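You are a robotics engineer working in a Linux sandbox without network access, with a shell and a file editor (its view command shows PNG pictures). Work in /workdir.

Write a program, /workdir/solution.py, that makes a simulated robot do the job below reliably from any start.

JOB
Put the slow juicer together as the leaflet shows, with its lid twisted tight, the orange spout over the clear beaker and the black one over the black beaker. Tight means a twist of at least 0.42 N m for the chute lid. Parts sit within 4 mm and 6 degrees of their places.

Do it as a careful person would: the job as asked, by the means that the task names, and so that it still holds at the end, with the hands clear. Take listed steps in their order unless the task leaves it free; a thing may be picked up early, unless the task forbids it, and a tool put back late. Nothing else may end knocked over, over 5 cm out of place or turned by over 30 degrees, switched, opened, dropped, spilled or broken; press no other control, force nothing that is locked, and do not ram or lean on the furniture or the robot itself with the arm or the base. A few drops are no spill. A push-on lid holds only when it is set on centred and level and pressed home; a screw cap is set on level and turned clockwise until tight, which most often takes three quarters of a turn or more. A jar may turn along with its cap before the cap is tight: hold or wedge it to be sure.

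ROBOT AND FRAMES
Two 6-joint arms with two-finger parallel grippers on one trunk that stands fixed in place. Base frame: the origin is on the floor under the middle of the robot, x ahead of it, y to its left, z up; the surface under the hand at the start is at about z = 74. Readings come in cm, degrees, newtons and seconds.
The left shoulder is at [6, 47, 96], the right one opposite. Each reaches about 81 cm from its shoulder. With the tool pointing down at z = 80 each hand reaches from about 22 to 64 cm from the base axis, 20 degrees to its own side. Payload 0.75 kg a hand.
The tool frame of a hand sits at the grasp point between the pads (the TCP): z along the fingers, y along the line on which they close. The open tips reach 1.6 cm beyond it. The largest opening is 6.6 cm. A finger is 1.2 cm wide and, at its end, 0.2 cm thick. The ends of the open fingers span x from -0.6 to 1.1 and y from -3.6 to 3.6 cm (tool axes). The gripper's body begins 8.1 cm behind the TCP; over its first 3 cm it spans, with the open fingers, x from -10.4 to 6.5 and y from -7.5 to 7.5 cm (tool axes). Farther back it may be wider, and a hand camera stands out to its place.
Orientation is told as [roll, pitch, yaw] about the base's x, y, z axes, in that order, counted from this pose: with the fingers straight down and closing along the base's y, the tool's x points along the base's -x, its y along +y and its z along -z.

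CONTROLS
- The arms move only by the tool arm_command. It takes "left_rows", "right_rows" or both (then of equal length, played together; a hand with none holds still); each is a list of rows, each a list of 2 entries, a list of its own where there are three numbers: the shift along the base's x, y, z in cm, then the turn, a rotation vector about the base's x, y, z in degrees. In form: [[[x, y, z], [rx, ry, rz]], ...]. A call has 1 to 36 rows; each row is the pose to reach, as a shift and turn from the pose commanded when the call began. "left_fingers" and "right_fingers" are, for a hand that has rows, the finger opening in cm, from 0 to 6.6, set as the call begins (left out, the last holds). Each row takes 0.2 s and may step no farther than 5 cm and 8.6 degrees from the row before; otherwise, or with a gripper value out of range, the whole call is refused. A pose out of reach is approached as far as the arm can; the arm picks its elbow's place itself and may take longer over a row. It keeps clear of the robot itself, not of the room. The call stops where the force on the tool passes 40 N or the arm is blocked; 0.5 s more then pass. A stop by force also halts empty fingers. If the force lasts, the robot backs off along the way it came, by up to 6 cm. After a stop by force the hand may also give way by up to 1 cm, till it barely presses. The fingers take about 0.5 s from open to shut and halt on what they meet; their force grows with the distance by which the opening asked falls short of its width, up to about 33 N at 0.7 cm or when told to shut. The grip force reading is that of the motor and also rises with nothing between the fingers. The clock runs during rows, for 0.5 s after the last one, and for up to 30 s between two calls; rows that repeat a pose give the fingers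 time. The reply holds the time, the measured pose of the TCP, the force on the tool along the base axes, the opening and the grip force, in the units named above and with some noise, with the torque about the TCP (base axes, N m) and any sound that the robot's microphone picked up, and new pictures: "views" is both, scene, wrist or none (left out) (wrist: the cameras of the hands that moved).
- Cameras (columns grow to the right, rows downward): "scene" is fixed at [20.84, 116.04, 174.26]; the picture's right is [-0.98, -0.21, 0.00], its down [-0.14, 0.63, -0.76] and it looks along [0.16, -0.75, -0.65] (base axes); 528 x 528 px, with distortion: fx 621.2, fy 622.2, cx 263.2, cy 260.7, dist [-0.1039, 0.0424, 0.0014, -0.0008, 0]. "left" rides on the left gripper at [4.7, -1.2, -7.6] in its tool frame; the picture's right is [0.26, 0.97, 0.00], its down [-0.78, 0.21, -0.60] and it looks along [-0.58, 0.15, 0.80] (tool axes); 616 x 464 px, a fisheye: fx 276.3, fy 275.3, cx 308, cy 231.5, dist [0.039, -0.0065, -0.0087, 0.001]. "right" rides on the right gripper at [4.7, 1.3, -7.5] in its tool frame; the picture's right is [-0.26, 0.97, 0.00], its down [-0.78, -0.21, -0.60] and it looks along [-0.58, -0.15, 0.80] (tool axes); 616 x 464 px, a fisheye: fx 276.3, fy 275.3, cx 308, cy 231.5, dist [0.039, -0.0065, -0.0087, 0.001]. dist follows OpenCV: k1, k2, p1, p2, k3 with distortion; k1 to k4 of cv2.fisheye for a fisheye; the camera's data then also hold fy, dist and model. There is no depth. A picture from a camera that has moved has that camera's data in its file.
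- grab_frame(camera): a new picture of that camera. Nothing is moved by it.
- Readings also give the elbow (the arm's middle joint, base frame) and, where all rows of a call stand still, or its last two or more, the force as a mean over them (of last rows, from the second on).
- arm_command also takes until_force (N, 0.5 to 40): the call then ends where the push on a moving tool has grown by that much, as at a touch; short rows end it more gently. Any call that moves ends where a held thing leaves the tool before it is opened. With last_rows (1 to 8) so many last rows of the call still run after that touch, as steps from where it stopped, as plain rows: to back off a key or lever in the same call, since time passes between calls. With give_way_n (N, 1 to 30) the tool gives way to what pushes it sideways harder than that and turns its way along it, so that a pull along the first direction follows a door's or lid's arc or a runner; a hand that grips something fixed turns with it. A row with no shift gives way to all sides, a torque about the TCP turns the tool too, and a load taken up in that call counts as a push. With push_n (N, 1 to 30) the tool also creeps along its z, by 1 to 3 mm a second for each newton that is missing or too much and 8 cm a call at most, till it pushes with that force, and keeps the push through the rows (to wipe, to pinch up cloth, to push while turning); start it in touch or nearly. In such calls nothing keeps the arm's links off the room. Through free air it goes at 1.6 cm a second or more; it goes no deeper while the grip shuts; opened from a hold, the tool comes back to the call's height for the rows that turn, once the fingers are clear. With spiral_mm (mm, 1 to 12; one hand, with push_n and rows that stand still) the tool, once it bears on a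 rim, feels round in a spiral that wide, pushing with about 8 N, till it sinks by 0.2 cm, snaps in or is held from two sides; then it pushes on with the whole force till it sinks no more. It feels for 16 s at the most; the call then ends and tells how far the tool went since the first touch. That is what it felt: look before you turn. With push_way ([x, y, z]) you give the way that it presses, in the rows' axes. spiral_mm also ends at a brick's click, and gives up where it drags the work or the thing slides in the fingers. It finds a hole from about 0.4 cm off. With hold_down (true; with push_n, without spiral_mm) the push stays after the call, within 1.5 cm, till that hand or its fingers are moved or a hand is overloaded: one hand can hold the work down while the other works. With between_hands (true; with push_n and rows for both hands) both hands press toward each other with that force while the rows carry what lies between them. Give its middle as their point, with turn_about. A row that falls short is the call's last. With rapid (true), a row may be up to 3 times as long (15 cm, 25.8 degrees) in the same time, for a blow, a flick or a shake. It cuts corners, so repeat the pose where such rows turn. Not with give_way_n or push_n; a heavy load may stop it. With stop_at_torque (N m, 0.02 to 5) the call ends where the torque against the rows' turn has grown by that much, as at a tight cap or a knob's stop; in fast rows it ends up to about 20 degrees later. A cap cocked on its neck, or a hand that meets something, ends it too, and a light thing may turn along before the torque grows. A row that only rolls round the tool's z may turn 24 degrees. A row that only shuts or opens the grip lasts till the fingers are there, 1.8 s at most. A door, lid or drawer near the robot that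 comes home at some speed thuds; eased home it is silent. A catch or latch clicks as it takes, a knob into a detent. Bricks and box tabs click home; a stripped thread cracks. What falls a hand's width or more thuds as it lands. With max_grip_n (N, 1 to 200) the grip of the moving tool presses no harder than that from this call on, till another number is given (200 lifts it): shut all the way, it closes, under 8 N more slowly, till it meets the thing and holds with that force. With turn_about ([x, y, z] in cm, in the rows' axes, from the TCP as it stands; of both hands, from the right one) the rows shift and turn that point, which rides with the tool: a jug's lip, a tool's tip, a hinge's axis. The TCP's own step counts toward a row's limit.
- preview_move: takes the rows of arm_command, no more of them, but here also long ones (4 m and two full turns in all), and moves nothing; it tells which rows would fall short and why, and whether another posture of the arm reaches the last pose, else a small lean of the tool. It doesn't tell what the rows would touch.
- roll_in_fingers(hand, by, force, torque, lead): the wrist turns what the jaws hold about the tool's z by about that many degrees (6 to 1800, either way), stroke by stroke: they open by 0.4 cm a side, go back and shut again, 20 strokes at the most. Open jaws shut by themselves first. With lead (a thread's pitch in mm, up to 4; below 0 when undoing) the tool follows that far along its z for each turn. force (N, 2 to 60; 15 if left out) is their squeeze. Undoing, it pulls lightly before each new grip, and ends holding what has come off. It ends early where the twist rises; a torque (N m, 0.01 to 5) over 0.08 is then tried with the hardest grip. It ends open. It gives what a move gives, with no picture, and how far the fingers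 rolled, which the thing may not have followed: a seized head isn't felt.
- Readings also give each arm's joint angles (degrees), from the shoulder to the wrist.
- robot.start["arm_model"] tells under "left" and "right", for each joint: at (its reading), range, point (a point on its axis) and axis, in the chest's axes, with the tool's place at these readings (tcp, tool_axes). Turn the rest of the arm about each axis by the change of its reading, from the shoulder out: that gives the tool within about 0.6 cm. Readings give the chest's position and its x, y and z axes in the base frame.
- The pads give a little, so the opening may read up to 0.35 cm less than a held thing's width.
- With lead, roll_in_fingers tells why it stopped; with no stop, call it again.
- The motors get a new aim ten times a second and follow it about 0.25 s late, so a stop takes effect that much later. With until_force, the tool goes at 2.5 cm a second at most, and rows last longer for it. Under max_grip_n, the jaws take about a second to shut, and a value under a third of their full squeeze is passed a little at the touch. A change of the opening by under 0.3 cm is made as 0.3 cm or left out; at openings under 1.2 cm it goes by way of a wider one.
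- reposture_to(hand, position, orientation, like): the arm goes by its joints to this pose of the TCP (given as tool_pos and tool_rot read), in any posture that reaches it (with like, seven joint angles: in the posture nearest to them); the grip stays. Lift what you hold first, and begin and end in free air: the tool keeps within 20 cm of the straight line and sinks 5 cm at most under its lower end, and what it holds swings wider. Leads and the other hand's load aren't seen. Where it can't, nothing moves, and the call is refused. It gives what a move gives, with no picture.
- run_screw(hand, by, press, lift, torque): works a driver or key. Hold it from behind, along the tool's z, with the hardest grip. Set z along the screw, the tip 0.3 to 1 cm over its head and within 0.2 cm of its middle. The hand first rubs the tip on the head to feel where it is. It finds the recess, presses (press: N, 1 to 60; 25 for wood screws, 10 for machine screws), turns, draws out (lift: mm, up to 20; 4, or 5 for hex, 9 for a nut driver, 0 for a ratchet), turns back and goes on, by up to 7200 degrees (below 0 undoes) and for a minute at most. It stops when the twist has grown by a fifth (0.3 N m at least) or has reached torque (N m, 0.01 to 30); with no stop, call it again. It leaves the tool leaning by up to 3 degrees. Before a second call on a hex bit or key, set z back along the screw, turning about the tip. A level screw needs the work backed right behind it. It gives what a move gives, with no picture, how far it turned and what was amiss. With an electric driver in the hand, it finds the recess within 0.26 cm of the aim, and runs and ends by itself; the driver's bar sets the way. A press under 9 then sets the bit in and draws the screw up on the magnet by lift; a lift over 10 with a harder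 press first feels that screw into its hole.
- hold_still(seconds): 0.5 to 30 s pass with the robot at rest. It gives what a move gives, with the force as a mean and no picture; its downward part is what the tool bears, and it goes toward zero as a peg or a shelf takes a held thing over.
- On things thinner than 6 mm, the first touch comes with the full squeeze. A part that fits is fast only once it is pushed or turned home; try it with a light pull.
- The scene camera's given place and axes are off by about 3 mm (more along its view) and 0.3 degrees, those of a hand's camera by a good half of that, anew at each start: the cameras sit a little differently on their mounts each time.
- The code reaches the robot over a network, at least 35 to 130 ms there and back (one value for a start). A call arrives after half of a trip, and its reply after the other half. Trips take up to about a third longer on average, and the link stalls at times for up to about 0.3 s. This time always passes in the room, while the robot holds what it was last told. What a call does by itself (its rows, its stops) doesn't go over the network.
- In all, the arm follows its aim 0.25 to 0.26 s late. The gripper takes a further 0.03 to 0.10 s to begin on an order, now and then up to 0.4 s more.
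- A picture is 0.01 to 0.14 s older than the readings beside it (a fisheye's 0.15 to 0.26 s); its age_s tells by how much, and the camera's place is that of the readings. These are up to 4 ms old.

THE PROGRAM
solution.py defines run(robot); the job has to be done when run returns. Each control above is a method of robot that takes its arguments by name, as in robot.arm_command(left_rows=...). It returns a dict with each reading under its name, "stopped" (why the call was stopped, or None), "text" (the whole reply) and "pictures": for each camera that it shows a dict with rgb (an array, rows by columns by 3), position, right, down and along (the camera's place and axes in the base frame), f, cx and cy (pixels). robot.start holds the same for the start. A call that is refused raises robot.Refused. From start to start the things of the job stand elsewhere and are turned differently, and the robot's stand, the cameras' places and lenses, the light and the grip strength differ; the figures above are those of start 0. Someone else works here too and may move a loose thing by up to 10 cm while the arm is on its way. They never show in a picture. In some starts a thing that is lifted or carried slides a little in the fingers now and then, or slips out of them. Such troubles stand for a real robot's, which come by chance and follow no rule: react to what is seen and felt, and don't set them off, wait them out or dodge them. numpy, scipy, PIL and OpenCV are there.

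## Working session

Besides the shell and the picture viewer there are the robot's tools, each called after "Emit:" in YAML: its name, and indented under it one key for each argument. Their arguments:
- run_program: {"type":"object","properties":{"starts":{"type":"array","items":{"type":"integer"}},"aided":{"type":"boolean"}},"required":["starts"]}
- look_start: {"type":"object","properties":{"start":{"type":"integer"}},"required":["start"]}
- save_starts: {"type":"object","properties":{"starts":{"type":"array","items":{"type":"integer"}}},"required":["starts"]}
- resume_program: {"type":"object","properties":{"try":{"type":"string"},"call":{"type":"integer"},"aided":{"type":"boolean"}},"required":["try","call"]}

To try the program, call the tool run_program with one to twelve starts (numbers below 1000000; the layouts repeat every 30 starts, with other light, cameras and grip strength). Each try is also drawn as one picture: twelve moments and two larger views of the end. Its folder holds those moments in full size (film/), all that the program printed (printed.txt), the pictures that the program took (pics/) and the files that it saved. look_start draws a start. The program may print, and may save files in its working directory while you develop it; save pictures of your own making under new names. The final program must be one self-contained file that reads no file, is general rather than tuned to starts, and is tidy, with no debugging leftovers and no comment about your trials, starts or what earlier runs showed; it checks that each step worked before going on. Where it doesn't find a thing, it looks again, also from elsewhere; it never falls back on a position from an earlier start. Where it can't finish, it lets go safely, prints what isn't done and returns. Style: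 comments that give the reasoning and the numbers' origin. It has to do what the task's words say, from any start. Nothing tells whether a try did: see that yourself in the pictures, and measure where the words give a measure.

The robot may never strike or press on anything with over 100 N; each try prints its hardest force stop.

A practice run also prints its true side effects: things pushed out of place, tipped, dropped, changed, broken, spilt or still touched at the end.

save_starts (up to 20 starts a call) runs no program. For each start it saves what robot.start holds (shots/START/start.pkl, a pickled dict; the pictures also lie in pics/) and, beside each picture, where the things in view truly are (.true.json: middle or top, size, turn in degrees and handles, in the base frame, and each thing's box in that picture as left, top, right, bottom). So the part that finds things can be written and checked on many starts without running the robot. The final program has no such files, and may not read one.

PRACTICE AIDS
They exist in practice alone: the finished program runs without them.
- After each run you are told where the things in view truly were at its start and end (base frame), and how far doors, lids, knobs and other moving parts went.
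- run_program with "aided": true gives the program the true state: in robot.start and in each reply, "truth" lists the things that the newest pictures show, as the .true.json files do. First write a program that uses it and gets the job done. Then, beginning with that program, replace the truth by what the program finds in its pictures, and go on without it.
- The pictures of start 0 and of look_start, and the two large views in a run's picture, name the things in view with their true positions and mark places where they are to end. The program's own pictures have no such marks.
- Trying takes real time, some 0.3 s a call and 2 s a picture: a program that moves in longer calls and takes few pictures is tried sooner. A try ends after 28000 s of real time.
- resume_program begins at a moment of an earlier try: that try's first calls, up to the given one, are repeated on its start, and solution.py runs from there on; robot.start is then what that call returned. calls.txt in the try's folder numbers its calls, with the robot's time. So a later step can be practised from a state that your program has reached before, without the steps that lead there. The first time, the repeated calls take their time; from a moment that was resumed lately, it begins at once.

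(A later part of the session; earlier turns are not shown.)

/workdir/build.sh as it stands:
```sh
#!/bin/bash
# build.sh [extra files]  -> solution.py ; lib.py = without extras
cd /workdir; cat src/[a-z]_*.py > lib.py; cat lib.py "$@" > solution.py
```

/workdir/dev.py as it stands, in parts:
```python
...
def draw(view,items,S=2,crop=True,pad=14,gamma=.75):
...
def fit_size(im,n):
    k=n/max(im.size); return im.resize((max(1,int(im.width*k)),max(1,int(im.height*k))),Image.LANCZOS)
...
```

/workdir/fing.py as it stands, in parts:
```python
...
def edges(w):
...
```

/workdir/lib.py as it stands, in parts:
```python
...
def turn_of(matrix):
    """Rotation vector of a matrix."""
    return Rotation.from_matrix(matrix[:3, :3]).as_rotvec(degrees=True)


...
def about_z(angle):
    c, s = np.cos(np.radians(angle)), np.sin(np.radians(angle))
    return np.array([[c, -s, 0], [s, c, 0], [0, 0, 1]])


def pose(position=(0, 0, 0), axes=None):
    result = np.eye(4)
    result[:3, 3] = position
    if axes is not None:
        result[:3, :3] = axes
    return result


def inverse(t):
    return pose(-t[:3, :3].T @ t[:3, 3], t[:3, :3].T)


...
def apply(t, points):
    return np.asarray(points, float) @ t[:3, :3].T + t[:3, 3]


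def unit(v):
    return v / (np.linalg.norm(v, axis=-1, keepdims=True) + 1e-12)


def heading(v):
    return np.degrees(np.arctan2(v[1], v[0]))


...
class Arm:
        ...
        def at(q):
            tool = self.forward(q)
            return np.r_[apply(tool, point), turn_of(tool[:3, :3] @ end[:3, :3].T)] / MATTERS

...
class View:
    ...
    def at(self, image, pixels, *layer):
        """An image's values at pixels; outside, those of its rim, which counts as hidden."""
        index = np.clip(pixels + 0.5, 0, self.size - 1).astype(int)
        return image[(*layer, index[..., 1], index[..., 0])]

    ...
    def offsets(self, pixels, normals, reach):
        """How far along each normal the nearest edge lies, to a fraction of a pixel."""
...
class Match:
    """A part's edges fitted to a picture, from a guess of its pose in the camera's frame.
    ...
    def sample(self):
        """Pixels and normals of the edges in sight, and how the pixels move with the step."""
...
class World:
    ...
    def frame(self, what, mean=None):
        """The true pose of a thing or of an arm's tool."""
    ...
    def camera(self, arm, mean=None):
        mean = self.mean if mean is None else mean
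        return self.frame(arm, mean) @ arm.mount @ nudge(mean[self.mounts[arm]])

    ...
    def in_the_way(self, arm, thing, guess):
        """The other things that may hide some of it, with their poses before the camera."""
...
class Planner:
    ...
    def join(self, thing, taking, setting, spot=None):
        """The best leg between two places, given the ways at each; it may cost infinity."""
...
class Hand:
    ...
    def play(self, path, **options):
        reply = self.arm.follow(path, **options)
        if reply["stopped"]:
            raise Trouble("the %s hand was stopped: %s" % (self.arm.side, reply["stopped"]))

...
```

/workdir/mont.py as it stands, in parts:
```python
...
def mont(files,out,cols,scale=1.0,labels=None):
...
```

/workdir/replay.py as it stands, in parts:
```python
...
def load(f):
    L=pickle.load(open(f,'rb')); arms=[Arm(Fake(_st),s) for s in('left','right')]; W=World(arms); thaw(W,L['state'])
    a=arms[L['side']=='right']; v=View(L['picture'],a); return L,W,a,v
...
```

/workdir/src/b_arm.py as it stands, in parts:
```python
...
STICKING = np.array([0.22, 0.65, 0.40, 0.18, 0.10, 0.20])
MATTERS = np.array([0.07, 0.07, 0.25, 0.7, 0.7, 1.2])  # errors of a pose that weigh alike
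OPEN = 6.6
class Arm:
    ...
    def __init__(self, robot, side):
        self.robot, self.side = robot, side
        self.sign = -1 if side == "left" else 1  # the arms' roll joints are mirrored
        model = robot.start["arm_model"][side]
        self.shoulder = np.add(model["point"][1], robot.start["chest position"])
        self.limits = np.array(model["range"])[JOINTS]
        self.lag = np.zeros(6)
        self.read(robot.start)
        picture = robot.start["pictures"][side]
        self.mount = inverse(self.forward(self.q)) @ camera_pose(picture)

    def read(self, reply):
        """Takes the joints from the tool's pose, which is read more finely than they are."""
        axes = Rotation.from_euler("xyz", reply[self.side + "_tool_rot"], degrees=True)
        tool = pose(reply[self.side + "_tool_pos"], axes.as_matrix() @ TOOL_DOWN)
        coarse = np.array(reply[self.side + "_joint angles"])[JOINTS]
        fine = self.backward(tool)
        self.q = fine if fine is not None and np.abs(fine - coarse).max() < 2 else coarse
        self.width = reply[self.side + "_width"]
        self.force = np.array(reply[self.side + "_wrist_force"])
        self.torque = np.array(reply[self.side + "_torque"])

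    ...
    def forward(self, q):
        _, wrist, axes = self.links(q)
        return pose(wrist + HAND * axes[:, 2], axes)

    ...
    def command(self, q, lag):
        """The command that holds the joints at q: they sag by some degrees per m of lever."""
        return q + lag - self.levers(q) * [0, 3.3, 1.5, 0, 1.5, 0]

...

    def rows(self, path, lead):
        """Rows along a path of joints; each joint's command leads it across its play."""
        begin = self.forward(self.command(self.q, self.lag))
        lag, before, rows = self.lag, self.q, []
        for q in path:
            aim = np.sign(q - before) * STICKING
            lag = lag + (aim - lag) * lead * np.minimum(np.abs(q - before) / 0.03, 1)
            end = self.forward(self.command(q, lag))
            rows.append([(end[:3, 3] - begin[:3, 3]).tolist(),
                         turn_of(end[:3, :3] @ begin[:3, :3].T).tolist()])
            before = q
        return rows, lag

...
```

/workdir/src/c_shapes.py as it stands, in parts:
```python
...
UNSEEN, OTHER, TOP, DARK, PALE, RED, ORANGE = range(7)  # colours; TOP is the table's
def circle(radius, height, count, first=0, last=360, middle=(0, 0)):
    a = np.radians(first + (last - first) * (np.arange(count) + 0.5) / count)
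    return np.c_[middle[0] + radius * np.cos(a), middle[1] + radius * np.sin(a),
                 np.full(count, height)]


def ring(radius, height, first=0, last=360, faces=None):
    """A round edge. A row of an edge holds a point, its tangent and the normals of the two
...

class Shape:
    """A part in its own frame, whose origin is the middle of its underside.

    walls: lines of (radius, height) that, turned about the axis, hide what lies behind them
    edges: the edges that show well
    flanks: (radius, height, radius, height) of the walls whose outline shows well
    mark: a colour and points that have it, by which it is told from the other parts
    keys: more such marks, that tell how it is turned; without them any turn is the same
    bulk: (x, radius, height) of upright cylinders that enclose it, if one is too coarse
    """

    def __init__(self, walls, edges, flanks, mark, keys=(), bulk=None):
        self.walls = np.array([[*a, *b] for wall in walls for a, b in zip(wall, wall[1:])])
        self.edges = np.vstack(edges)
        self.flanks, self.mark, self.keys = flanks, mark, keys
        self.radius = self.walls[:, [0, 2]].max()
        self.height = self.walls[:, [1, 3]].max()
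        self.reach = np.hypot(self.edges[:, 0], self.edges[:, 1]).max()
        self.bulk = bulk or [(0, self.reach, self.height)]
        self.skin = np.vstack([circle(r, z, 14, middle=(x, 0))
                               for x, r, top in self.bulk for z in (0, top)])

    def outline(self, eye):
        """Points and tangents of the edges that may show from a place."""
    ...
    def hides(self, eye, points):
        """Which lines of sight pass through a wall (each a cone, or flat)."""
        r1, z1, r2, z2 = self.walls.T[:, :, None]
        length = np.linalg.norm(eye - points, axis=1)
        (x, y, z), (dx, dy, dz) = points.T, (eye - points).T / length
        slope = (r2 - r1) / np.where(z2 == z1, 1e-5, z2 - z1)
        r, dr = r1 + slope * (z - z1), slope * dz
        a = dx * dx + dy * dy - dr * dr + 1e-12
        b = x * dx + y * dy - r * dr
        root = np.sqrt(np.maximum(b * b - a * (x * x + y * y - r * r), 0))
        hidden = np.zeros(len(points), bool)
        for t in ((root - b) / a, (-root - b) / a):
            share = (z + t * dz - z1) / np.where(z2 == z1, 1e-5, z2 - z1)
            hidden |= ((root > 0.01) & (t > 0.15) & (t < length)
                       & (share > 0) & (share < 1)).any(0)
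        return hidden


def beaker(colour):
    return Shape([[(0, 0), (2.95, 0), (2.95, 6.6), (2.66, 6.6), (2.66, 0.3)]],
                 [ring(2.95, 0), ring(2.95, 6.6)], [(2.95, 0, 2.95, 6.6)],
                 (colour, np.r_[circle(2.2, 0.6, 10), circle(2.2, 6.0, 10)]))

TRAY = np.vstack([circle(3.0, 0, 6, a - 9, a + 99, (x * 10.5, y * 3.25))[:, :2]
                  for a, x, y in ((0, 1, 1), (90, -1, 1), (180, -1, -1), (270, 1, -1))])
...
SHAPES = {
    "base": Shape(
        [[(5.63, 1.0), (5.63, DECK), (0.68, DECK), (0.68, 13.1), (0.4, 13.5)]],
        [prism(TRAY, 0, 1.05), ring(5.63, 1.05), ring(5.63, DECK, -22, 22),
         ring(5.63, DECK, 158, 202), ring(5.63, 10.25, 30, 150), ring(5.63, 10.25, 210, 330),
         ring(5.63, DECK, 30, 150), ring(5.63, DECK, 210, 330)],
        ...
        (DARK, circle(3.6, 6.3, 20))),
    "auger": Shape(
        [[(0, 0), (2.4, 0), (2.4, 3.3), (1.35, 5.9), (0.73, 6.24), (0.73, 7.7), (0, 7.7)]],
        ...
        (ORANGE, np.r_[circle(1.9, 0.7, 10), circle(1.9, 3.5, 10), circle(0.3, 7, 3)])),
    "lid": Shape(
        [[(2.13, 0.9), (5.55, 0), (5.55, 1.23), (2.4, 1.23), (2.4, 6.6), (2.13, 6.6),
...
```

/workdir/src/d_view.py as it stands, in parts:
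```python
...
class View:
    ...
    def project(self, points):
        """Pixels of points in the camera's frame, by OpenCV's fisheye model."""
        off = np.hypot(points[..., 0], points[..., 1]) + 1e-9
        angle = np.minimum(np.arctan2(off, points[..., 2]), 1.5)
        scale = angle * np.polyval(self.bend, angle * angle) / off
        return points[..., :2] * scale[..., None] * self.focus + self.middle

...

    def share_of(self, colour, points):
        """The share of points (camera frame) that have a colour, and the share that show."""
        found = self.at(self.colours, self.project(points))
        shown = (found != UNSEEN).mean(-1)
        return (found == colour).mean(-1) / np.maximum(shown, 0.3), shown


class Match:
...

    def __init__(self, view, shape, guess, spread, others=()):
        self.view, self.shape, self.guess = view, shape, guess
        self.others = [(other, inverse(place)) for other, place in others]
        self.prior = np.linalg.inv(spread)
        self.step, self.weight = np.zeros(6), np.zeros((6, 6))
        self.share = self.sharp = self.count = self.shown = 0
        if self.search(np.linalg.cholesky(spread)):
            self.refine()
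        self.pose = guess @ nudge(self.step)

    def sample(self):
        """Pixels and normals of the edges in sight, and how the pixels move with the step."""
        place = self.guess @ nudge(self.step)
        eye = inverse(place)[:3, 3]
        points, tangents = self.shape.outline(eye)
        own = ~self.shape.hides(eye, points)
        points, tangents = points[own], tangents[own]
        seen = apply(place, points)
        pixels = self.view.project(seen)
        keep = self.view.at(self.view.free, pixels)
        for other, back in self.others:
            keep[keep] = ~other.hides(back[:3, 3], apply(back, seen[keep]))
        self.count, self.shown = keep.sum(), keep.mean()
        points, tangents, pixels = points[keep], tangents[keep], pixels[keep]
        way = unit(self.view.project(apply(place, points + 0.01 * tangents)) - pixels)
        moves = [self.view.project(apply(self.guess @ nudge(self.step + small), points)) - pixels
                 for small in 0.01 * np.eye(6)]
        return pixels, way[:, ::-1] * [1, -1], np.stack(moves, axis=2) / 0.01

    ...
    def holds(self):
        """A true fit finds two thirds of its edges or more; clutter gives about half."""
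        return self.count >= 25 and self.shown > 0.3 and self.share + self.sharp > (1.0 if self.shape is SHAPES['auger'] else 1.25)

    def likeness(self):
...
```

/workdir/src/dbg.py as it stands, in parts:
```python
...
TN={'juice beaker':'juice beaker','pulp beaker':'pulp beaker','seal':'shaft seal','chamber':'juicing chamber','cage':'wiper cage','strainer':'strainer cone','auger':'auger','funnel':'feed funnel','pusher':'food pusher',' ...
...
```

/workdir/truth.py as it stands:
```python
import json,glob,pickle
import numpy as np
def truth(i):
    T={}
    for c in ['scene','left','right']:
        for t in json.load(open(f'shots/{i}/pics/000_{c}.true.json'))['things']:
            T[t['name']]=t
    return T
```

```bash
cd /workdir; cat bundle.py | head -70; cat t3.py | head -40; python - <<'E'
import pickle
st=pickle.load(open('shots/0/start.pkl','rb'))
import json
for t in json.load(open('shots/0/pics/000_scene.true.json')) if __import__('os').path.exists('shots/0/pics/000_scene.true.json') else []: print(t)
E
ls shots/0 shots/0/pics
```

```text
import pickle,sys
import dims
from dims import *
import fit0
from scipy.sparse import lil_matrix
sys.path.insert(0,'src'); from explib import ik,fk,rpy2R,CAM
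DIM={'pulp beaker':dict(rb=2.95,ri=2.66),'juice beaker':dict(rb=2.95,ri=2.66),'shaft seal':dict(ri=.8),'juicing chamber':dict(rb=5.05,ri=4.76,rh=1.66,zf=.3,rf=4.76),
'feed funnel':dict(rt=4.36,r2=2.59,z2=1.59,ri=2.15),'food pusher':dict(rb=1.95,z1=4.9,z2=5.3,rk=1.38),
'strainer cone':dict(rh=1.66,rb=3.29,rm=3.8,z1=5.9,ri=3.73,rf=3.19,zf=.3),'wiper cage':dict(rbi=4.03,rbo=4.39,hb=.65,rti=4.15,zt=5.54)}
def base(p):
    g=type('o',(),p)
    rg,li=rrect(g.a,g.b,g.rc,g.ht); rg0,li0=rrect(g.a,g.b,g.rc,0.)
    pr=[(g.R,g.ht),(g.R,g.H),(0,g.H)]
    rings=[(g.R,g.ht)]+[(g.R,g.H,a-22,a+22) for a in (90,270)]
    for a in (0,180): rings+=[(g.Ro,g.hr,a-60,a+60),(g.rr,g.hr,a-60,a+60),(g.Ro,g.hl,a-60,a+60),(g.rr,g.H,a-60,a+60)]
    for s in (1,-1): rings+=[(g.rq,g.hq,0,360,0,s*g.yq)]
    return dict(rings=rings+rg+rg0,lines=li+li0,limbs=[(g.R,g.ht,g.R,g.H),(g.rs,g.H+.5,g.rs,12.7)],solid=poly(pr),tray=(g.a,g.b,g.rc,g.ht),rim=(g.rr,g.Ro,g.H,g.hr))
_vis=fit0.vis
def vis(c,uv,P,I,ol,M):
    ok=_vis(c,uv,P,I,ol,M)
    if 'tray' in M:
        a,b,rc,ht=M['tray']; n=P[:,:2]-np.clip(P[:,:2],[-a+rc,-b+rc],[a-rc,b-rc]); f=(n*(ol[:2]-P[:,:2])).sum(1)>0
        edge=np.linalg.norm(n,axis=1)>rc-1e-3
        ok&=~(edge&(P[:,2]==0)&~f)&~(edge&(P[:,2]==ht)&f&(np.hypot(P[:,0],P[:,1])>6))
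        rr,Ro,H,hr=M['rim']; r=np.hypot(P[:,0],P[:,1]); f=(P[:,:2]*(ol[:2]-P[:,:2])).sum(1)>0
        ok&=~((abs(r-rr)<1e-6)&(P[:,2]==H)&f)&~((abs(r-rr)<1e-6)&(P[:,2]==hr)&~f)&~((abs(r-Ro)<1e-6)&(P[:,2]==hr)&f)
    return ok
fit0.vis=vis; dims.vis=vis
def masked(c,side):
    c=dict(c); c['mask']=cv2.erode((np.load('v/p80_%s.npy'%side)>85).astype(np.uint8),np.ones((9,9)))>0; return c
if __name__=='__main__':
    T=truth(0); np.set_printoptions(precision=2,suppress=True,linewidth=200,floatmode='fixed')
    L=[l for l in pickle.load(open('runs/006_start0/log.pkl','rb')) if l['tag']=='base']
    cs=[masked(l['rep']['pictures'][l['side']],l['side']) for l in L]
    p=dict(a=6.25,b=13.5,rc=3.,ht=1.0,R=5.68,Ro=5.68,H=9.66,hr=10.21,rr=5.25,hl=9.59,rq=3.27,hq=1.2,yq=9.14,rs=.68)
    pose=lambda n:(np.eye(3),np.r_[T[n]['centre'][:2],74.])
    oth=[(model(n,DIM[n]),pose(n)) for n in DIM if n not in('juicing chamber','juice beaker')]; B=pose('slow juicer base')
    D=np.array([np.r_[coarse(c,base(p),B)] for c in cs]); keys=list(p); p0=dict(p)
    rho=lambda v:np.sign(v)*np.sqrt(np.log1p((v/.6)**2))*.6
    for it,w in enumerate((6,5,8,6,4,3,2,2,2,1.5,1.5)):
        OB=[]
        for i,c in enumerate(cs):
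            items=[(base(p),B)]+(oth if it>1 else []); ob=[]
            for M,q in items:
                uv,t,P,I,ol=geom(c,D[i],M,q); ok=vis(c,uv,P,I,ol,M); e,nn,g=search(c,uv,t,w); ok&=g>.2
                X=P[ok]+q[1]; ob.append((ok,e[ok],nn[ok],X))
            OB.append(ob[0]); X,e,nn=(np.vstack([o[k] for o in ob]) for k in (3,1,2))
            def res(d):
                A,o=campose(c,d); return np.r_[rho(((proj_cam(c,(X-o)@A.T)-e)*nn).sum(1)),d[:3]/5,d[3:]/2]
            D[i]=least_squares(res,D[i],max_nfev=8).x
        if it>3:
            def res(x):
                M=base(dict(zip(keys,x))); return np.concatenate([rho(((geom(c,d,M,B)[0][ok]-e)*nn).sum(1)) for c,d,(ok,e,nn,_) in zip(cs,D,OB)])
            p=dict(zip(keys,least_squares(res,[p[k] for k in keys],max_nfev=4).x)); print({k:round(float(v),2) for k,v in p.items()})
    out=[]
    for l,c,d in zip(L,cs,D):
        s=l['side'];r=l['rep']; pr=np.array(r[s+'_tool_pos']);Rr=rpy2R(r[s+'_tool_rot']); o=np.array(c['position'])
        pt=o+d[3:]+Rv(d[:3])@(pr-o); Rt=Rv(d[:3])@Rr; qr=ik(s,pr,Rr); qt=ik(s,pt,Rt)
        out.append((s,qr,pr,Rr,pt,Rt,r)); print(s[0],np.round(qr),'rot',d[:3],'tcp',pt-pr,'dq',qt-qr if qt is not None else None,np.round(r[s+'_mean force']))
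    pickle.dump(out,open('v/err0.pkl','wb'))
    ims=[draw(cs[i],D[i],[(base(p),B)]) for i in (14,17,40)]; [im.thumbnail((640,640)) for im in ims]; mont(ims,'v/m.png',3)
from dev import *
import truth as tr
V={n:[] for n in SHAPES}
def feed(st,log,T):
    arms={s:Arm(Fake(st),s) for s in('left','right')}; W=World(list(arms.values()))
    for n in T: W.put(W.things[n],T[n],[.05,.05,.03,.1,.1,.5])
    for e in log:
        if e['side'] not in e['rep']['pictures']: continue
        a=arms[e['side']]; p=e['rep']['pictures'][a.side]
        if 'q' in e: a.q=e['q']
        else: a.read(e['rep'])
        W.drift(a); v=View(p,a)
        for th in sorted(W.known(),key=lambda t:-t.shape.reach):
            m=W.match(v,th)
            if m.shown>.4 and m.count>20 and m.share>.55:
                W.learn(th,m); V[th.name].append((np.linalg.norm(m.pose[:3,3]),v,m,W.expect(a,th)[0],p))
st,log=pickle.load(open('runs/008_start0/log.pkl','rb')); feed(st,log,truth_of(st,log))
st=pickle.load(open('shots/15/start.pkl','rb')); st['truth']=list(tr.truth(15).values()); log=pickle.load(open('runs/005_start15/log.pkl','rb')); feed(st,log,truth_of(st,[]))
for n in V: V[n].sort(key=lambda x:x[0])
def ortho(v,p,T,o,ex,ey,w,h,k=30):
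    U,Vv=np.meshgrid(np.arange(0,w,1/k),np.arange(h,0,-1/k)); P=np.array(o)+U[...,None]*np.array(ex)+Vv[...,None]*np.array(ey)
    uv=v.project(apply(T,P)).astype(np.float32); im=cv2.remap(p['rgb'],uv,None,cv2.INTER_CUBIC); im=(255*(im/255.)**.65).astype(np.uint8)
    for x in range(int(w)+1):
        for y in range(int(h)+1): cv2.circle(im,(int(x*k),int((h-y)*k)),1,(0,255,255),-1)
    return Image.fromarray(im)
if __name__=='__main__':
    ims=[];lab=[]
    for n,c in (('chamber',6),('auger',5),('lid',3),('funnel',3),('pusher',3),('base',4)):
        for d,v,m,g,p in V[n][:c]: ims.append(fit_size(draw(v,[m],S=3,pad=8),262)); lab.append('%.0f %.2f'%(d,m.share))
    mont(ims,'v/a.png',6,1,labels=lab)
time_s
things
shots/0:
pics
start.pkl

shots/0/pics:
000_left.json
000_left.png
000_left.true.json
000_right.json
000_right.png
000_right.true.json
000_scene.json
000_scene.png
000_scene.true.json
```

```bash
cd /workdir; python - <<'E'
import json
for t in json.load(open('shots/0/pics/000_scene.true.json'))['things']: print({k:v for k,v in t.items() if 'box' not in k})
E
cat > aug.py <<'E'
from replay import *
def helix(p):
    a=np.radians(np.linspace(0,p['turns']*360,int(p['turns']*30)))
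    z=p['z0']+p['pitch']*a/2/np.pi; r=np.interp(z,[0,p['zk'],p['z0']+p['pitch']*p['turns']],[p['r0'],p['r1'],p['r2']]); a=a+np.radians(p['a0'])
    return np.c_[r*np.cos(a),r*np.sin(a),z]
P=dict(turns=3,z0=.35,pitch=1.55,zk=3.3,r0=2.25,r1=2.35,r2=1.75,a0=0)
if __name__=='__main__':
  out=[]
  for n in (231,234,240,246):
    L,W,a,v=load('runs/011_start30/look%03d.pkl'%n); th=W.things['auger']; W.read(v,[])
    T=W.frame(th); T=T@pose(axes=about_z(L['truth']['auger']['yaw']-heading(T[:,0]))); C=inverse(W.camera(a))@T
    Q=v.project(apply(C,th.shape.skin)); lo=np.maximum(Q.min(0)-5,0).astype(int); hi=(Q.max(0)+5).astype(int); S=5
    im=np.asarray(L['picture']['rgb']); im=(255*(im/255.)**.7).astype(np.uint8); im=cv2.resize(im,None,fx=S,fy=S,interpolation=cv2.INTER_CUBIC)
    H=helix(P); vis=~th.shape.hides(inverse(C)[:3,3],H*[1.1,1.1,1])
    for k,(u,s) in enumerate(zip(v.project(apply(C,H)),vis)): cv2.circle(im,tuple(((u+.5)*S).astype(int).tolist()),6 if k in(0,len(H)-1) else 2,(0,255,255) if s else (0,0,255),-1)
    for u in v.project(apply(C,np.r_[circle(.73,7.7,20),circle(.73,6.24,20)])): cv2.circle(im,tuple(((u+.5)*S).astype(int).tolist()),2,(0,255,0),-1)
    out.append(fit_size(Image.fromarray(im[lo[1]*S:hi[1]*S,lo[0]*S:hi[0]*S][::-1,::-1]),480)); print(n,heading(inverse(C)[:2,3]))
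  mont(out,'v/a.png',4,1)
E
rm -f v/a.png; python aug.py
```

```text
{'name': 'juice beaker', 'centre': [43.9, -38.0, 77.3], 'size': [5.9, 5.9, 6.6], 'yaw': 17.0, 'tilt': 0, 'foot_top_z': [74.0, 80.6]}
{'name': 'pulp beaker', 'centre': [38.3, 21.1, 77.3], 'size': [5.9, 5.9, 6.6], 'yaw': 124.0, 'tilt': 0, 'foot_top_z': [74.0, 80.6]}
{'name': 'shaft seal', 'centre': [43.5, 36.8, 74.5], 'size': [3.1, 3.1, 1.0], 'yaw': -70.0, 'tilt': 0, 'foot_top_z': [74.0, 75.0]}
{'name': 'juicing chamber', 'centre': [53.6, 26.9, 77.7], 'size': [17.6, 10.1, 7.5], 'yaw': -5.0, 'tilt': 0, 'foot_top_z': [74.0, 81.5]}
{'name': 'wiper cage', 'centre': [51.3, -25.1, 77.2], 'size': [9.1, 9.1, 6.4], 'yaw': -90.0, 'tilt': 0, 'foot_top_z': [74.0, 80.4]}
{'name': 'strainer cone', 'centre': [54.9, -39.1, 77.4], 'size': [8.1, 8.1, 6.8], 'yaw': 152.0, 'tilt': 0, 'foot_top_z': [74.0, 80.8]}
{'name': 'auger', 'centre': [31.1, -19.7, 77.8], 'size': [5.4, 5.4, 7.7], 'yaw': 73.0, 'tilt': 0, 'foot_top_z': [74.0, 81.7]}
{'name': 'feed funnel', 'centre': [34.5, 3.1, 75.7], 'size': [9.3, 9.3, 3.4], 'yaw': 175.0, 'tilt': 0, 'foot_top_z': [74.0, 77.4]}
{'name': 'food pusher', 'centre': [63.9, -18.2, 77.9], 'size': [4.7, 4.7, 7.8], 'yaw': 125.0, 'tilt': 0, 'foot_top_z': [74.0, 81.8]}
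{'name': 'chute lid', 'centre': [44.0, 48.0, 77.3], 'size': [11.1, 11.1, 6.6], 'yaw': 119.0, 'tilt': 0, 'foot_top_z': [74.0, 80.6]}
{'name': 'slow juicer base', 'centre': [48.0, -2.0, 80.7], 'size': [27.0, 12.5, 13.5], 'yaw': -90.0, 'tilt': 0, 'foot_top_z': [74.0, 87.5]}
231 42.81759218822594
234 37.5685727245256
240 37.830713810193856
246 37.82670639011573
```

View /workdir/v/a.png

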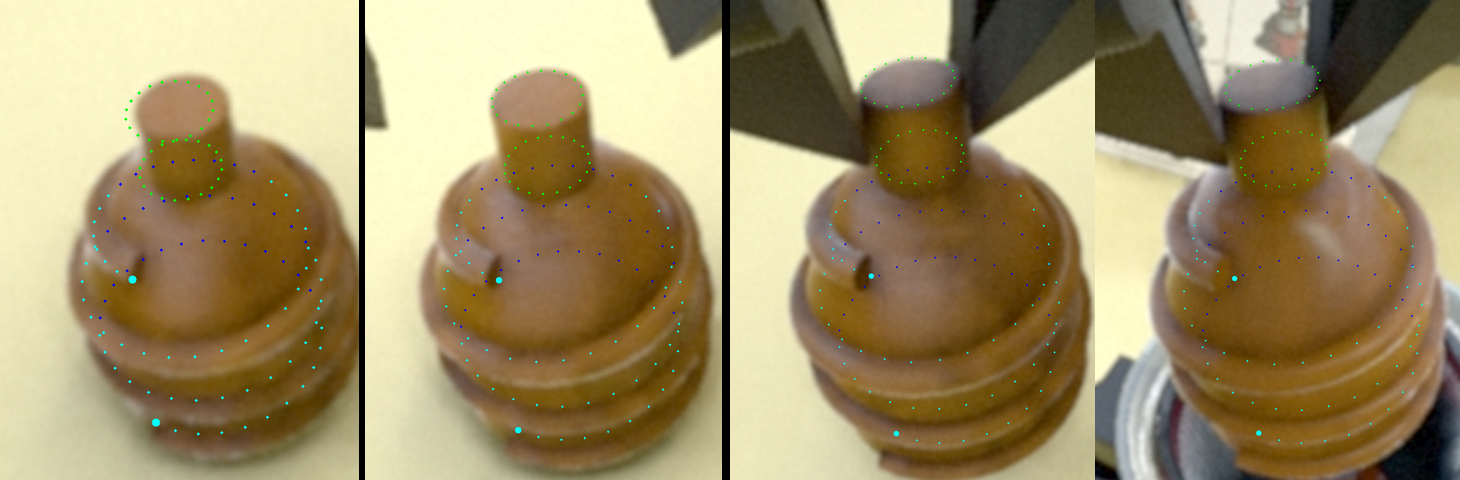

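```bash
cd /workdir; python - <<'E'
s=open('src/c_shapes.py').read()
s=s.replace('''class Shape:
    """A part in its own frame''','''def helix(turns, heights, radii):
    """Points and tangents of a right-handed helix from the x axis on, its radius by height."""
    shares = np.linspace(0, 1, 48 * turns)
    z = heights[0] + shares * (heights[-1] - heights[0])
    a, r = 2 * np.pi * turns * shares, np.interp(z, heights, radii)
    points = np.c_[r * np.cos(a), r * np.sin(a), z]
    return np.c_[points, unit(np.gradient(points, axis=0))]


class Shape:
    """A part in its own frame''')
s=s.replace('''    bulk: (x, radius, height) of upright cylinders that enclose it, if one is too coarse
    """

    def __init__(self, walls, edges, flanks, mark, keys=(), bulk=None):
''','''    bulk: (x, radius, height) of upright cylinders that enclose it, if one is too coarse
    bead: the middle line of a round bead on it, and that bead's radius
    """

    def __init__(self, walls, edges, flanks, mark, keys=(), bulk=None, bead=None):
''')
s=s.replace('''        self.flanks, self.mark, self.keys = flanks, mark, keys
''','''        self.flanks, self.mark, self.keys, self.bead = flanks, mark, keys, bead
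''')
s=s.replace('''        edges = np.vstack(edges)
        return edges[:, :3], edges[:, 3:6]
''','''        edges = [edge[:, :6] for edge in edges]
        if self.bead:
            middle, radius = self.bead
            out = radius * unit(np.cross(middle[:, 3:], eye - middle[:, :3]))
            edges += [middle + np.c_[side * out, 0 * out] for side in (-1, 1)]
        return np.hsplit(np.vstack(edges), 2)
''')
s=s.replace('''                       & (share > 0) & (share < 1)).any(0)
        return hidden
''','''                       & (share > 0) & (share < 1)).any(0)
        if self.bead:
            to = self.bead[0][:, None, :3] - points
            t = (to * np.c_[dx, dy, dz]).sum(2)
            hidden |= ((t > 0.5) & ((to**2).sum(2) - t**2 < (0.95 * self.bead[1]) ** 2)).any(0)
        return hidden
''')
open('src/c_shapes.py','w').write(s)
E
./build.sh; cat > refit.py <<'E'
from replay import *
import lib
def gather(name,runs,far=40,step=1):
    """views of a thing with its first pose guess"""
    out=[]
    for r in runs:
        for f in sorted(glob.glob('runs/%s*/look*.pkl'%r))[::step]:
            L=pickle.load(open(f,'rb'))
            if TN[name] not in L['truth'] or L['state']['things'][name][1] is None: continue
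            t=L['truth'][TN[name]]
            if t['tilt']>3: continue
            if np.linalg.norm(np.array(L['picture']['position'])-t['centre'])>far: continue
            L,W,a,v=load(f); th=W.things[name]
            if th.holder in W.arms and th.holder is not a: continue
            fits=W.read(v,[]); T=W.frame(th); T=T@pose(axes=about_z(t['yaw']-heading(T[:,0])))
            g=inverse(W.camera(a))@T; oth=W.in_the_way(a,th,g); m=Match(v,th.shape,g,np.diag([.3,.3,.3,2,2,1])**2,oth)
            if m.shown>.45 and m.count>30: out.append(dict(f=f,v=v,g=g,oth=oth,held=th.holder is a,d=np.linalg.norm(g[:3,3])))
    return out
def points(m):
    place=m.pose; eye=inverse(place)[:3,3]; P,T=m.shape.outline(eye); own=~m.shape.hides(eye,P); P,T=P[own],T[own]
    seen=apply(place,P); keep=m.view.at(m.view.free,m.view.project(seen))
    for other,back in m.others: keep[keep]=~other.hides(back[:3,3],apply(back,seen[keep]))
    return P[keep],T[keep],eye
def refit(make,p,views,fixed=(),reaches=(5,4,3,3,2,2,2),prior=.15,spread=(.25,.25,.25,1.5,1.5,2)):
    keys=[k for k in p if k not in fixed]; p=dict(p); p0=dict(p)
    for reach in reaches:
        S=make(**p); Ss=[make(**{**p,k:p[k]+.02}) for k in keys]; A=np.eye(len(keys))/prior**2; b=np.array([p0[k]-p[k] for k in keys])/prior**2; sh=[]
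        for V in views:
            m=Match(V['v'],S,V['g'],np.diag(spread)**2,V['oth']); V['m']=m
            if m.count<20: continue
            sh.append((m.share,m.sharp)); px,n,mv=m.sample(); P,T,eye=points(m); off=m.view.offsets(px,n,reach); ok=np.isfinite(off)
            J=[]
            for S2 in Ss:
                Q,U=S2.outline(eye); d=Q[None]-P[:,None]; al=(d*U[None]).sum(2); pe=d-al[...,None]*U[None]; k=((pe**2).sum(2)+.01*al**2+.02*(1-(T@U.T)**2)).argmin(1)
                dp=pe[np.arange(len(P)),k]; dp[np.linalg.norm(dp,axis=1)>.07]=0
                J.append(((m.view.project(apply(m.pose,P+dp))-px)*n).sum(1)/.02)
            J=np.array(J).T[ok]; R=np.einsum('ni,nij->nj',n,mv)[ok]; e=off[ok]; w=1/(1+(2.5*e/reach)**2)/1.5**2
            H=(R.T*w)@R+m.prior; B=(J.T*w)@R; Hi=np.linalg.inv(H)
            A+=(J.T*w)@J-B@Hi@B.T; b+=(J.T*w)@e-B@Hi@((R.T*w)@e-m.prior@m.step)
        x=np.linalg.solve(A,b)
        for k,d in zip(keys,x): p[k]+=float(np.clip(d,-.15,.15))
        print(np.mean(sh,0),' '.join('%s=%.2f'%(k,p[k]) for k in keys))
    print('sd',' '.join('%s=%.2f'%(k,s) for k,s in zip(keys,np.sqrt(np.diag(np.linalg.inv(A))))))
    return p
def sheet(views,n=8,size=330,S=4):
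    vs=sorted(views,key=lambda V:V['d'])[:n]
    mont([fit_size(draw(V['v'],[V['m']],S=S,pad=8),size) for V in vs],'v/a.png',4,1,labels=['%s %.0f %.0f/%.0f'%(V['f'][-7:-4],V['d'],100*V['m'].share,100*V['m'].sharp) for V in vs])
E
cat > aug.py <<'E'
from refit import *
def make(z0,z1,z2,z3,r0,r1,r2,r3,rho,rk,zk,H,b0,b1,b2,b3,b4):
    prof=[(b0,0),(b1,3.0),(b2,4.2),(b3,5.1),(b4,5.8),(rk,zk)]
    rise=[np.degrees(np.arctan2(a[0]-b[0],b[1]-a[1])) for a,b in zip(prof,prof[1:])]
    return Shape([[(0,0)]+prof+[(rk,H),(0,H)]],[ring(b0,0,faces=(-90,0)),ring(rk,zk),ring(rk,H)]+[ring(*prof[i+1],faces=(rise[i],rise[i+1])) for i in range(4)],
      [(rk,zk,rk,H)]+[(*a,*b) for a,b in zip(prof,prof[1:])],SHAPES['auger'].mark,bead=(helix(3,[z0,z1,z2,z3],[r0,r1,r2,r3]),rho))
P=dict(z0=.3,z1=3.,z2=4.2,z3=5.1,r0=2.4,r1=2.4,r2=2.2,r3=1.85,rho=.3,rk=.73,zk=6.24,H=7.7,b0=2.3,b1=2.3,b2=2.1,b3=1.75,b4=1.25)
if __name__=='__main__':
    V=gather('auger',['010','011'],45); print([(v['f'][5:8],v['f'][-7:-4],round(v['d'])) for v in V])
    p=refit(make,P,V,fixed=('z1','z2','H')); sheet(V,4,400)
E
rm -f v/a.png; python aug.py
```

```text
[('010', '015', 42), ('010', '024', 43), ('010', '231', 22), ('010', '234', 18), ('010', '239', 15), ('011', '231', 22), ('011', '234', 18), ('011', '240', 15), ('011', '243', 15), ('011', '246', 15)]
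[0.73 0.71] z0=0.26 z3=5.05 r0=2.44 r1=2.51 r2=2.24 r3=1.91 rho=0.32 rk=0.76 zk=6.18 b0=2.38 b1=2.38 b2=2.15 b3=1.75 b4=1.28
[0.76 0.73] z0=0.30 z3=5.05 r0=2.46 r1=2.56 r2=2.24 r3=1.94 rho=0.32 rk=0.77 zk=6.15 b0=2.40 b1=2.39 b2=2.17 b3=1.75 b4=1.30
[0.77 0.73] z0=0.31 z3=5.04 r0=2.47 r1=2.60 r2=2.24 r3=1.94 rho=0.32 rk=0.77 zk=6.10 b0=2.43 b1=2.42 b2=2.19 b3=1.74 b4=1.33
[0.80 0.75] z0=0.33 z3=5.04 r0=2.47 r1=2.61 r2=2.24 r3=1.94 rho=0.33 rk=0.77 zk=6.06 b0=2.42 b1=2.44 b2=2.22 b3=1.75 b4=1.36
[0.82 0.75] z0=0.35 z3=5.05 r0=2.46 r1=2.61 r2=2.24 r3=1.93 rho=0.33 rk=0.77 zk=6.05 b0=2.41 b1=2.45 b2=2.22 b3=1.76 b4=1.38
[0.83 0.76] z0=0.36 z3=5.07 r0=2.46 r1=2.62 r2=2.24 r3=1.93 rho=0.33 rk=0.77 zk=6.04 b0=2.41 b1=2.46 b2=2.22 b3=1.77 b4=1.39
[0.83 0.76] z0=0.36 z3=5.06 r0=2.46 r1=2.61 r2=2.23 r3=1.92 rho=0.34 rk=0.77 zk=6.04 b0=2.41 b1=2.47 b2=2.22 b3=1.77 b4=1.40
sd z0=0.05 z3=0.02 r0=0.03 r1=0.02 r2=0.02 r3=0.02 rho=0.02 rk=0.01 zk=0.02 b0=0.04 b1=0.03 b2=0.02 b3=0.02 b4=0.03
```

View /workdir/v/a.png

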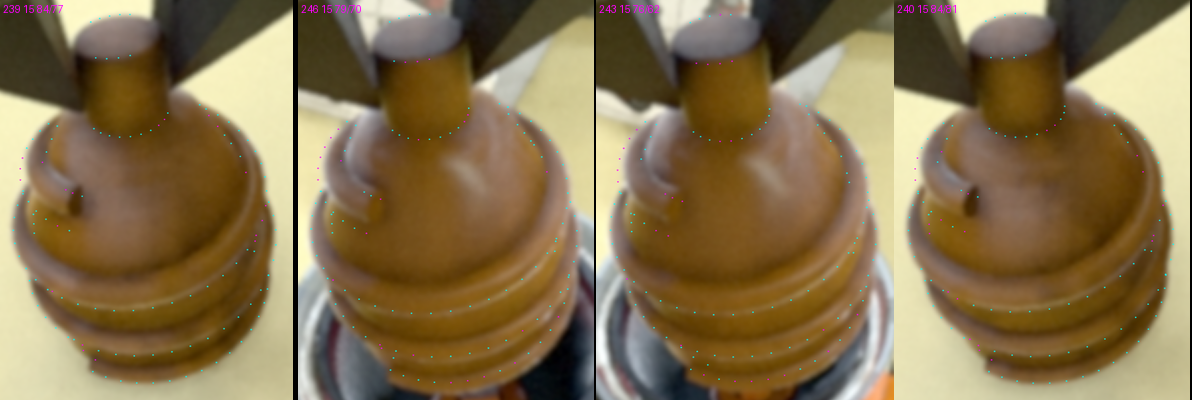

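```bash
cd /workdir; mkdir -p old; cp -r src old/src_1; python - <<'E'
import re
def sub(f,a,b,n=1):
    s=open(f).read(); assert a in s,(f,a); open(f,'w').write(s.replace(a,b) if n==0 else s.replace(a,b,n))
# ---- arm
f='src/b_arm.py'
sub(f,'''MATTERS =''','''STIFFNESS = np.array([1.4, 3.5, 3.5, 1.2, 1.4, 0.5])  # N m a degree, from the force readings
MATTERS =''')
sub(f,'''        self.lag = np.zeros(6)
        self.read(robot.start)''','''        # By how much the command leads the joints: to cross their play, and to press.
        self.lag, self.strain = np.zeros(6), np.zeros(6)
        self.read(robot.start)''')
sub(f,'''        self.force = np.array(reply[self.side + "_wrist_force"])
''','''        self.squeeze = reply[self.side + "_finger_force"]
        self.force = np.array(reply[self.side + "_wrist_force"])
''')
s=open(f).read(); i=s.index('    def rows(self')
s=s[:i]+'''    def give(self, q, press):
        """The lead of the commands with which the tool presses straight down with a force."""
        sink = [self.forward(q)[2, 3] - self.forward(q + small)[2, 3] for small in 0.1 * np.eye(6)]
        return press * np.degrees(sink) / 10 / STIFFNESS

    def rows(self, path, lead, press):
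        """Rows along a path of joints, and the leads at its end. Each joint's command leads it
        across its play; the strain changes by at most 1.5 degrees a row."""
        begin = self.forward(self.command(self.q, self.lag + self.strain))
        lag, strain, before, rows = self.lag, self.strain, self.q, []
        for q in itertools.chain(path, itertools.repeat(path[-1])):
            change = self.give(q, press) - strain if press else -strain
            if len(rows) >= min(len(path), 36) and (abs(change).max() < 0.01 or len(rows) == 36):
                return rows, lag, strain
            strain = strain + change / max(abs(change).max() / 1.5, 1)
            aim = np.sign(q - before) * STICKING
            lag = lag + (aim - lag) * lead * np.minimum(np.abs(q - before) / 0.03, 1)
            end = self.forward(self.command(q, lag + strain))
            rows.append([(end[:3, 3] - begin[:3, 3]).tolist(),
                         turn_of(end[:3, :3] @ begin[:3, :3].T).tolist()])
            before = q

    def follow(self, path, fingers=None, lead=1.0, press=0, touching=False, **options):
        """Plays a path of joints, a row each, and gives the last reply."""
        for first in range(0, len(path), 36):
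            part = path[first:first + 36]
            rows, lag, self.strain = self.rows(part, lead, press)
            call = {self.side + "_rows": rows}
            if fingers is not None:
                call[self.side + "_fingers"] = float(fingers)
            reply = self.robot.arm_command(**call, **options)
            self.read(reply)
            # A joint that stayed behind has taken up that much more of its play.
            leading = lag + part[-1] - self.q
            self.lag = np.clip(leading, -STICKING, STICKING)
            moved = np.abs(part[-1] - self.q) < 0.5 * np.abs(part[-1] - part[0])
            self.lag[moved] = lag[moved]
            # Up to 4 mm beyond that is the model's error, which the next step takes up. More
            # is a touch: the next step must not add to it, or the push would grow and grow.
            beyond = self.forward(self.q + leading - self.lag) - self.forward(self.q)
            if press or (touching and np.linalg.norm(beyond[:3, 3]) > 0.4):
                self.strain = self.strain + leading - self.lag
            if reply["stopped"] or any("out of reach" in key for key in reply):
                self.lag, self.strain = np.zeros(6), np.zeros(6)  # the robot resets its command
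            if reply["stopped"]:
                break
        return reply
'''
open(f,'w').write(s)
# ---- shapes
f='src/c_shapes.py'
s=open(f).read(); i=s.index('    "auger": Shape('); j=s.index('    "lid": Shape(')
s=s[:i]+'''    "auger": auger(),
'''+s[j:]
s=s.replace('''TRAY = np''','''def auger():
    """A domed body with a knob, and three turns of a round flight whose ends are cut off."""
    body = [(2.36, 0), (2.42, 3.0), (2.18, 4.2), (1.74, 5.1), (1.37, 5.8), (0.75, 6.1)]
    flanks = [(*a, *b) for a, b in zip(body, body[1:])]
    rises = [np.degrees(np.arctan2(r1 - r2, z2 - z1)) for r1, z1, r2, z2 in flanks]
    flight = helix(3, [0.36, 3.0, 4.2, 5.06], [2.41, 2.55, 2.2, 1.82])
    ends = [np.c_[circle(0.33, 0, 12)[:, [0, 2, 1]] + point, circle(1, 0, 12, 90, 450)[:, [0, 2, 1]],
                  np.zeros((12, 6))] for point in flight[[0, -1], :3]]
    return Shape([[(0, 0), *body, (0.75, 7.7), (0, 7.7)]],
                 [ring(*body[0], faces=(-90, 0)), ring(*body[-1]), ring(0.75, 7.7), *ends]
                 + [ring(*body[k + 1], faces=rises[k:k + 2]) for k in range(4)],
                 flanks + [(*body[-1], 0.75, 7.7)],
                 (ORANGE, np.r_[circle(1.9, 0.7, 10), circle(1.9, 3.5, 10), circle(0.3, 7, 3)]),
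                 bulk=[(0, 2.9, 5.5), (0, 0.8, 7.7)], bead=(flight, 0.33))


TRAY = np''')
s=s.replace('''        self.radius = self.walls''','''        self.round = not keys and not bead
        self.radius = self.walls''')
s=s.replace("keys: more such marks, that tell how it is turned; without them any turn is the same","keys: more such marks, that tell how it is turned")
open(f,'w').write(s)
# ---- view
f='src/d_view.py'
sub(f,'''    def __init__(self, view, shape, guess, spread, others=()):
        self.view, self.shape, self.guess = view, shape, guess
        self.others = [(other, inverse(place)) for other, place in others]
        self.prior''','''    def __init__(self, view, shape, guess, spread, others=()):
        self.view, self.shape, self.guess, self.others = view, shape, guess, others
        self.prior''')
sub(f,'''        eye = inverse(place)[:3, 3]
        points, tangents = self.shape.outline(eye)
        own = ~self.shape.hides(eye, points)
        points, tangents = points[own], tangents[own]
        seen = apply(place, points)
        pixels = self.view.project(seen)
        keep = self.view.at(self.view.free, pixels)
        for other, back in self.others:
            keep[keep] = ~other.hides(back[:3, 3], apply(back, seen[keep]))
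        self.count, self.shown = keep.sum(), keep.mean()
        points, tangents, pixels = points[keep], tangents[keep], pixels[keep]
''','''        points, tangents, self.shown = self.view.in_sight(self.shape, place, self.others)
        pixels, self.count = self.view.project(apply(place, points)), len(points)
''')
sub(f,'''    def share_of(self''','''    def in_sight(self, shape, place, others):
        """The edges of a part that neither the fingers nor others hide, and their share."""
        eye = inverse(place)[:3, 3]
        points, tangents = shape.outline(eye)
        own = ~shape.hides(eye, points)
        seen = apply(place, points[own])
        keep = self.at(self.free, self.project(seen))
        for other, other_place in others:
            back = inverse(other_place)
            keep[keep] = ~other.hides(back[:3, 3], apply(back, seen[keep]))
        return points[own][keep], tangents[own][keep], keep.mean()

    def share_of(self''')
sub(f,'''        return self.count >= 25 and self.shown > 0.3 and self.share + self.sharp > (1.0 if self.shape is SHAPES['auger'] else 1.25)
''','''        return self.quality() > 0.625

    def quality(self):
        enough = self.count >= 80 or (self.count >= 25 and self.shown > 0.3)
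        return enough * (self.share + self.sharp) / 2
''')
E
grep -n "in_the_way\|\.keys\b" src/[a-z]_*.py refit.py dev.py replay.py
```

```text
src/c_shapes.py:75:        self.flanks, self.mark, self.keys, self.bead = flanks, mark, keys, bead
src/e_world.py:92:    def in_the_way(self, arm, thing, guess):
src/e_world.py:113:        if not thing.shape.keys:
src/e_world.py:117:        match = Match(view, thing.shape, guess, spread, self.in_the_way(view.arm, thing, guess))
src/e_world.py:165:            for colour, key in thing.shape.keys) for a in turns])
src/e_world.py:176:            spread = np.diag([0.7, 0.7, 0.7, 3, 3, 7 if thing.shape.keys else 0.01]) ** 2
src/e_world.py:179:                if thing.shape.keys:
src/e_world.py:181:                fit = Match(view, thing.shape, guess, spread, self.in_the_way(view.arm, thing, guess))
src/f_plan.py:203:        for arm, k in taking.keys() & setting.keys():
src/f_plan.py:205:            i = np.argmin(first + second if thing.shape.keys else first)
src/f_plan.py:206:            j = i if thing.shape.keys else np.argmin(second)
src/f_plan.py:240:            for shift in range(0, len(self.TURNS), 2) if thing.shape.keys else (0,):
src/h_job.py:40:            world.loosen(thing.slot, [0.25, 0.25, 0, 0, 0, 1.5 * bool(thing.shape.keys)])
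refit.py:16:            g=inverse(W.camera(a))@T; oth=W.in_the_way(a,th,g); m=Match(v,th.shape,g,np.diag([.3,.3,.3,2,2,1])**2,oth)
```

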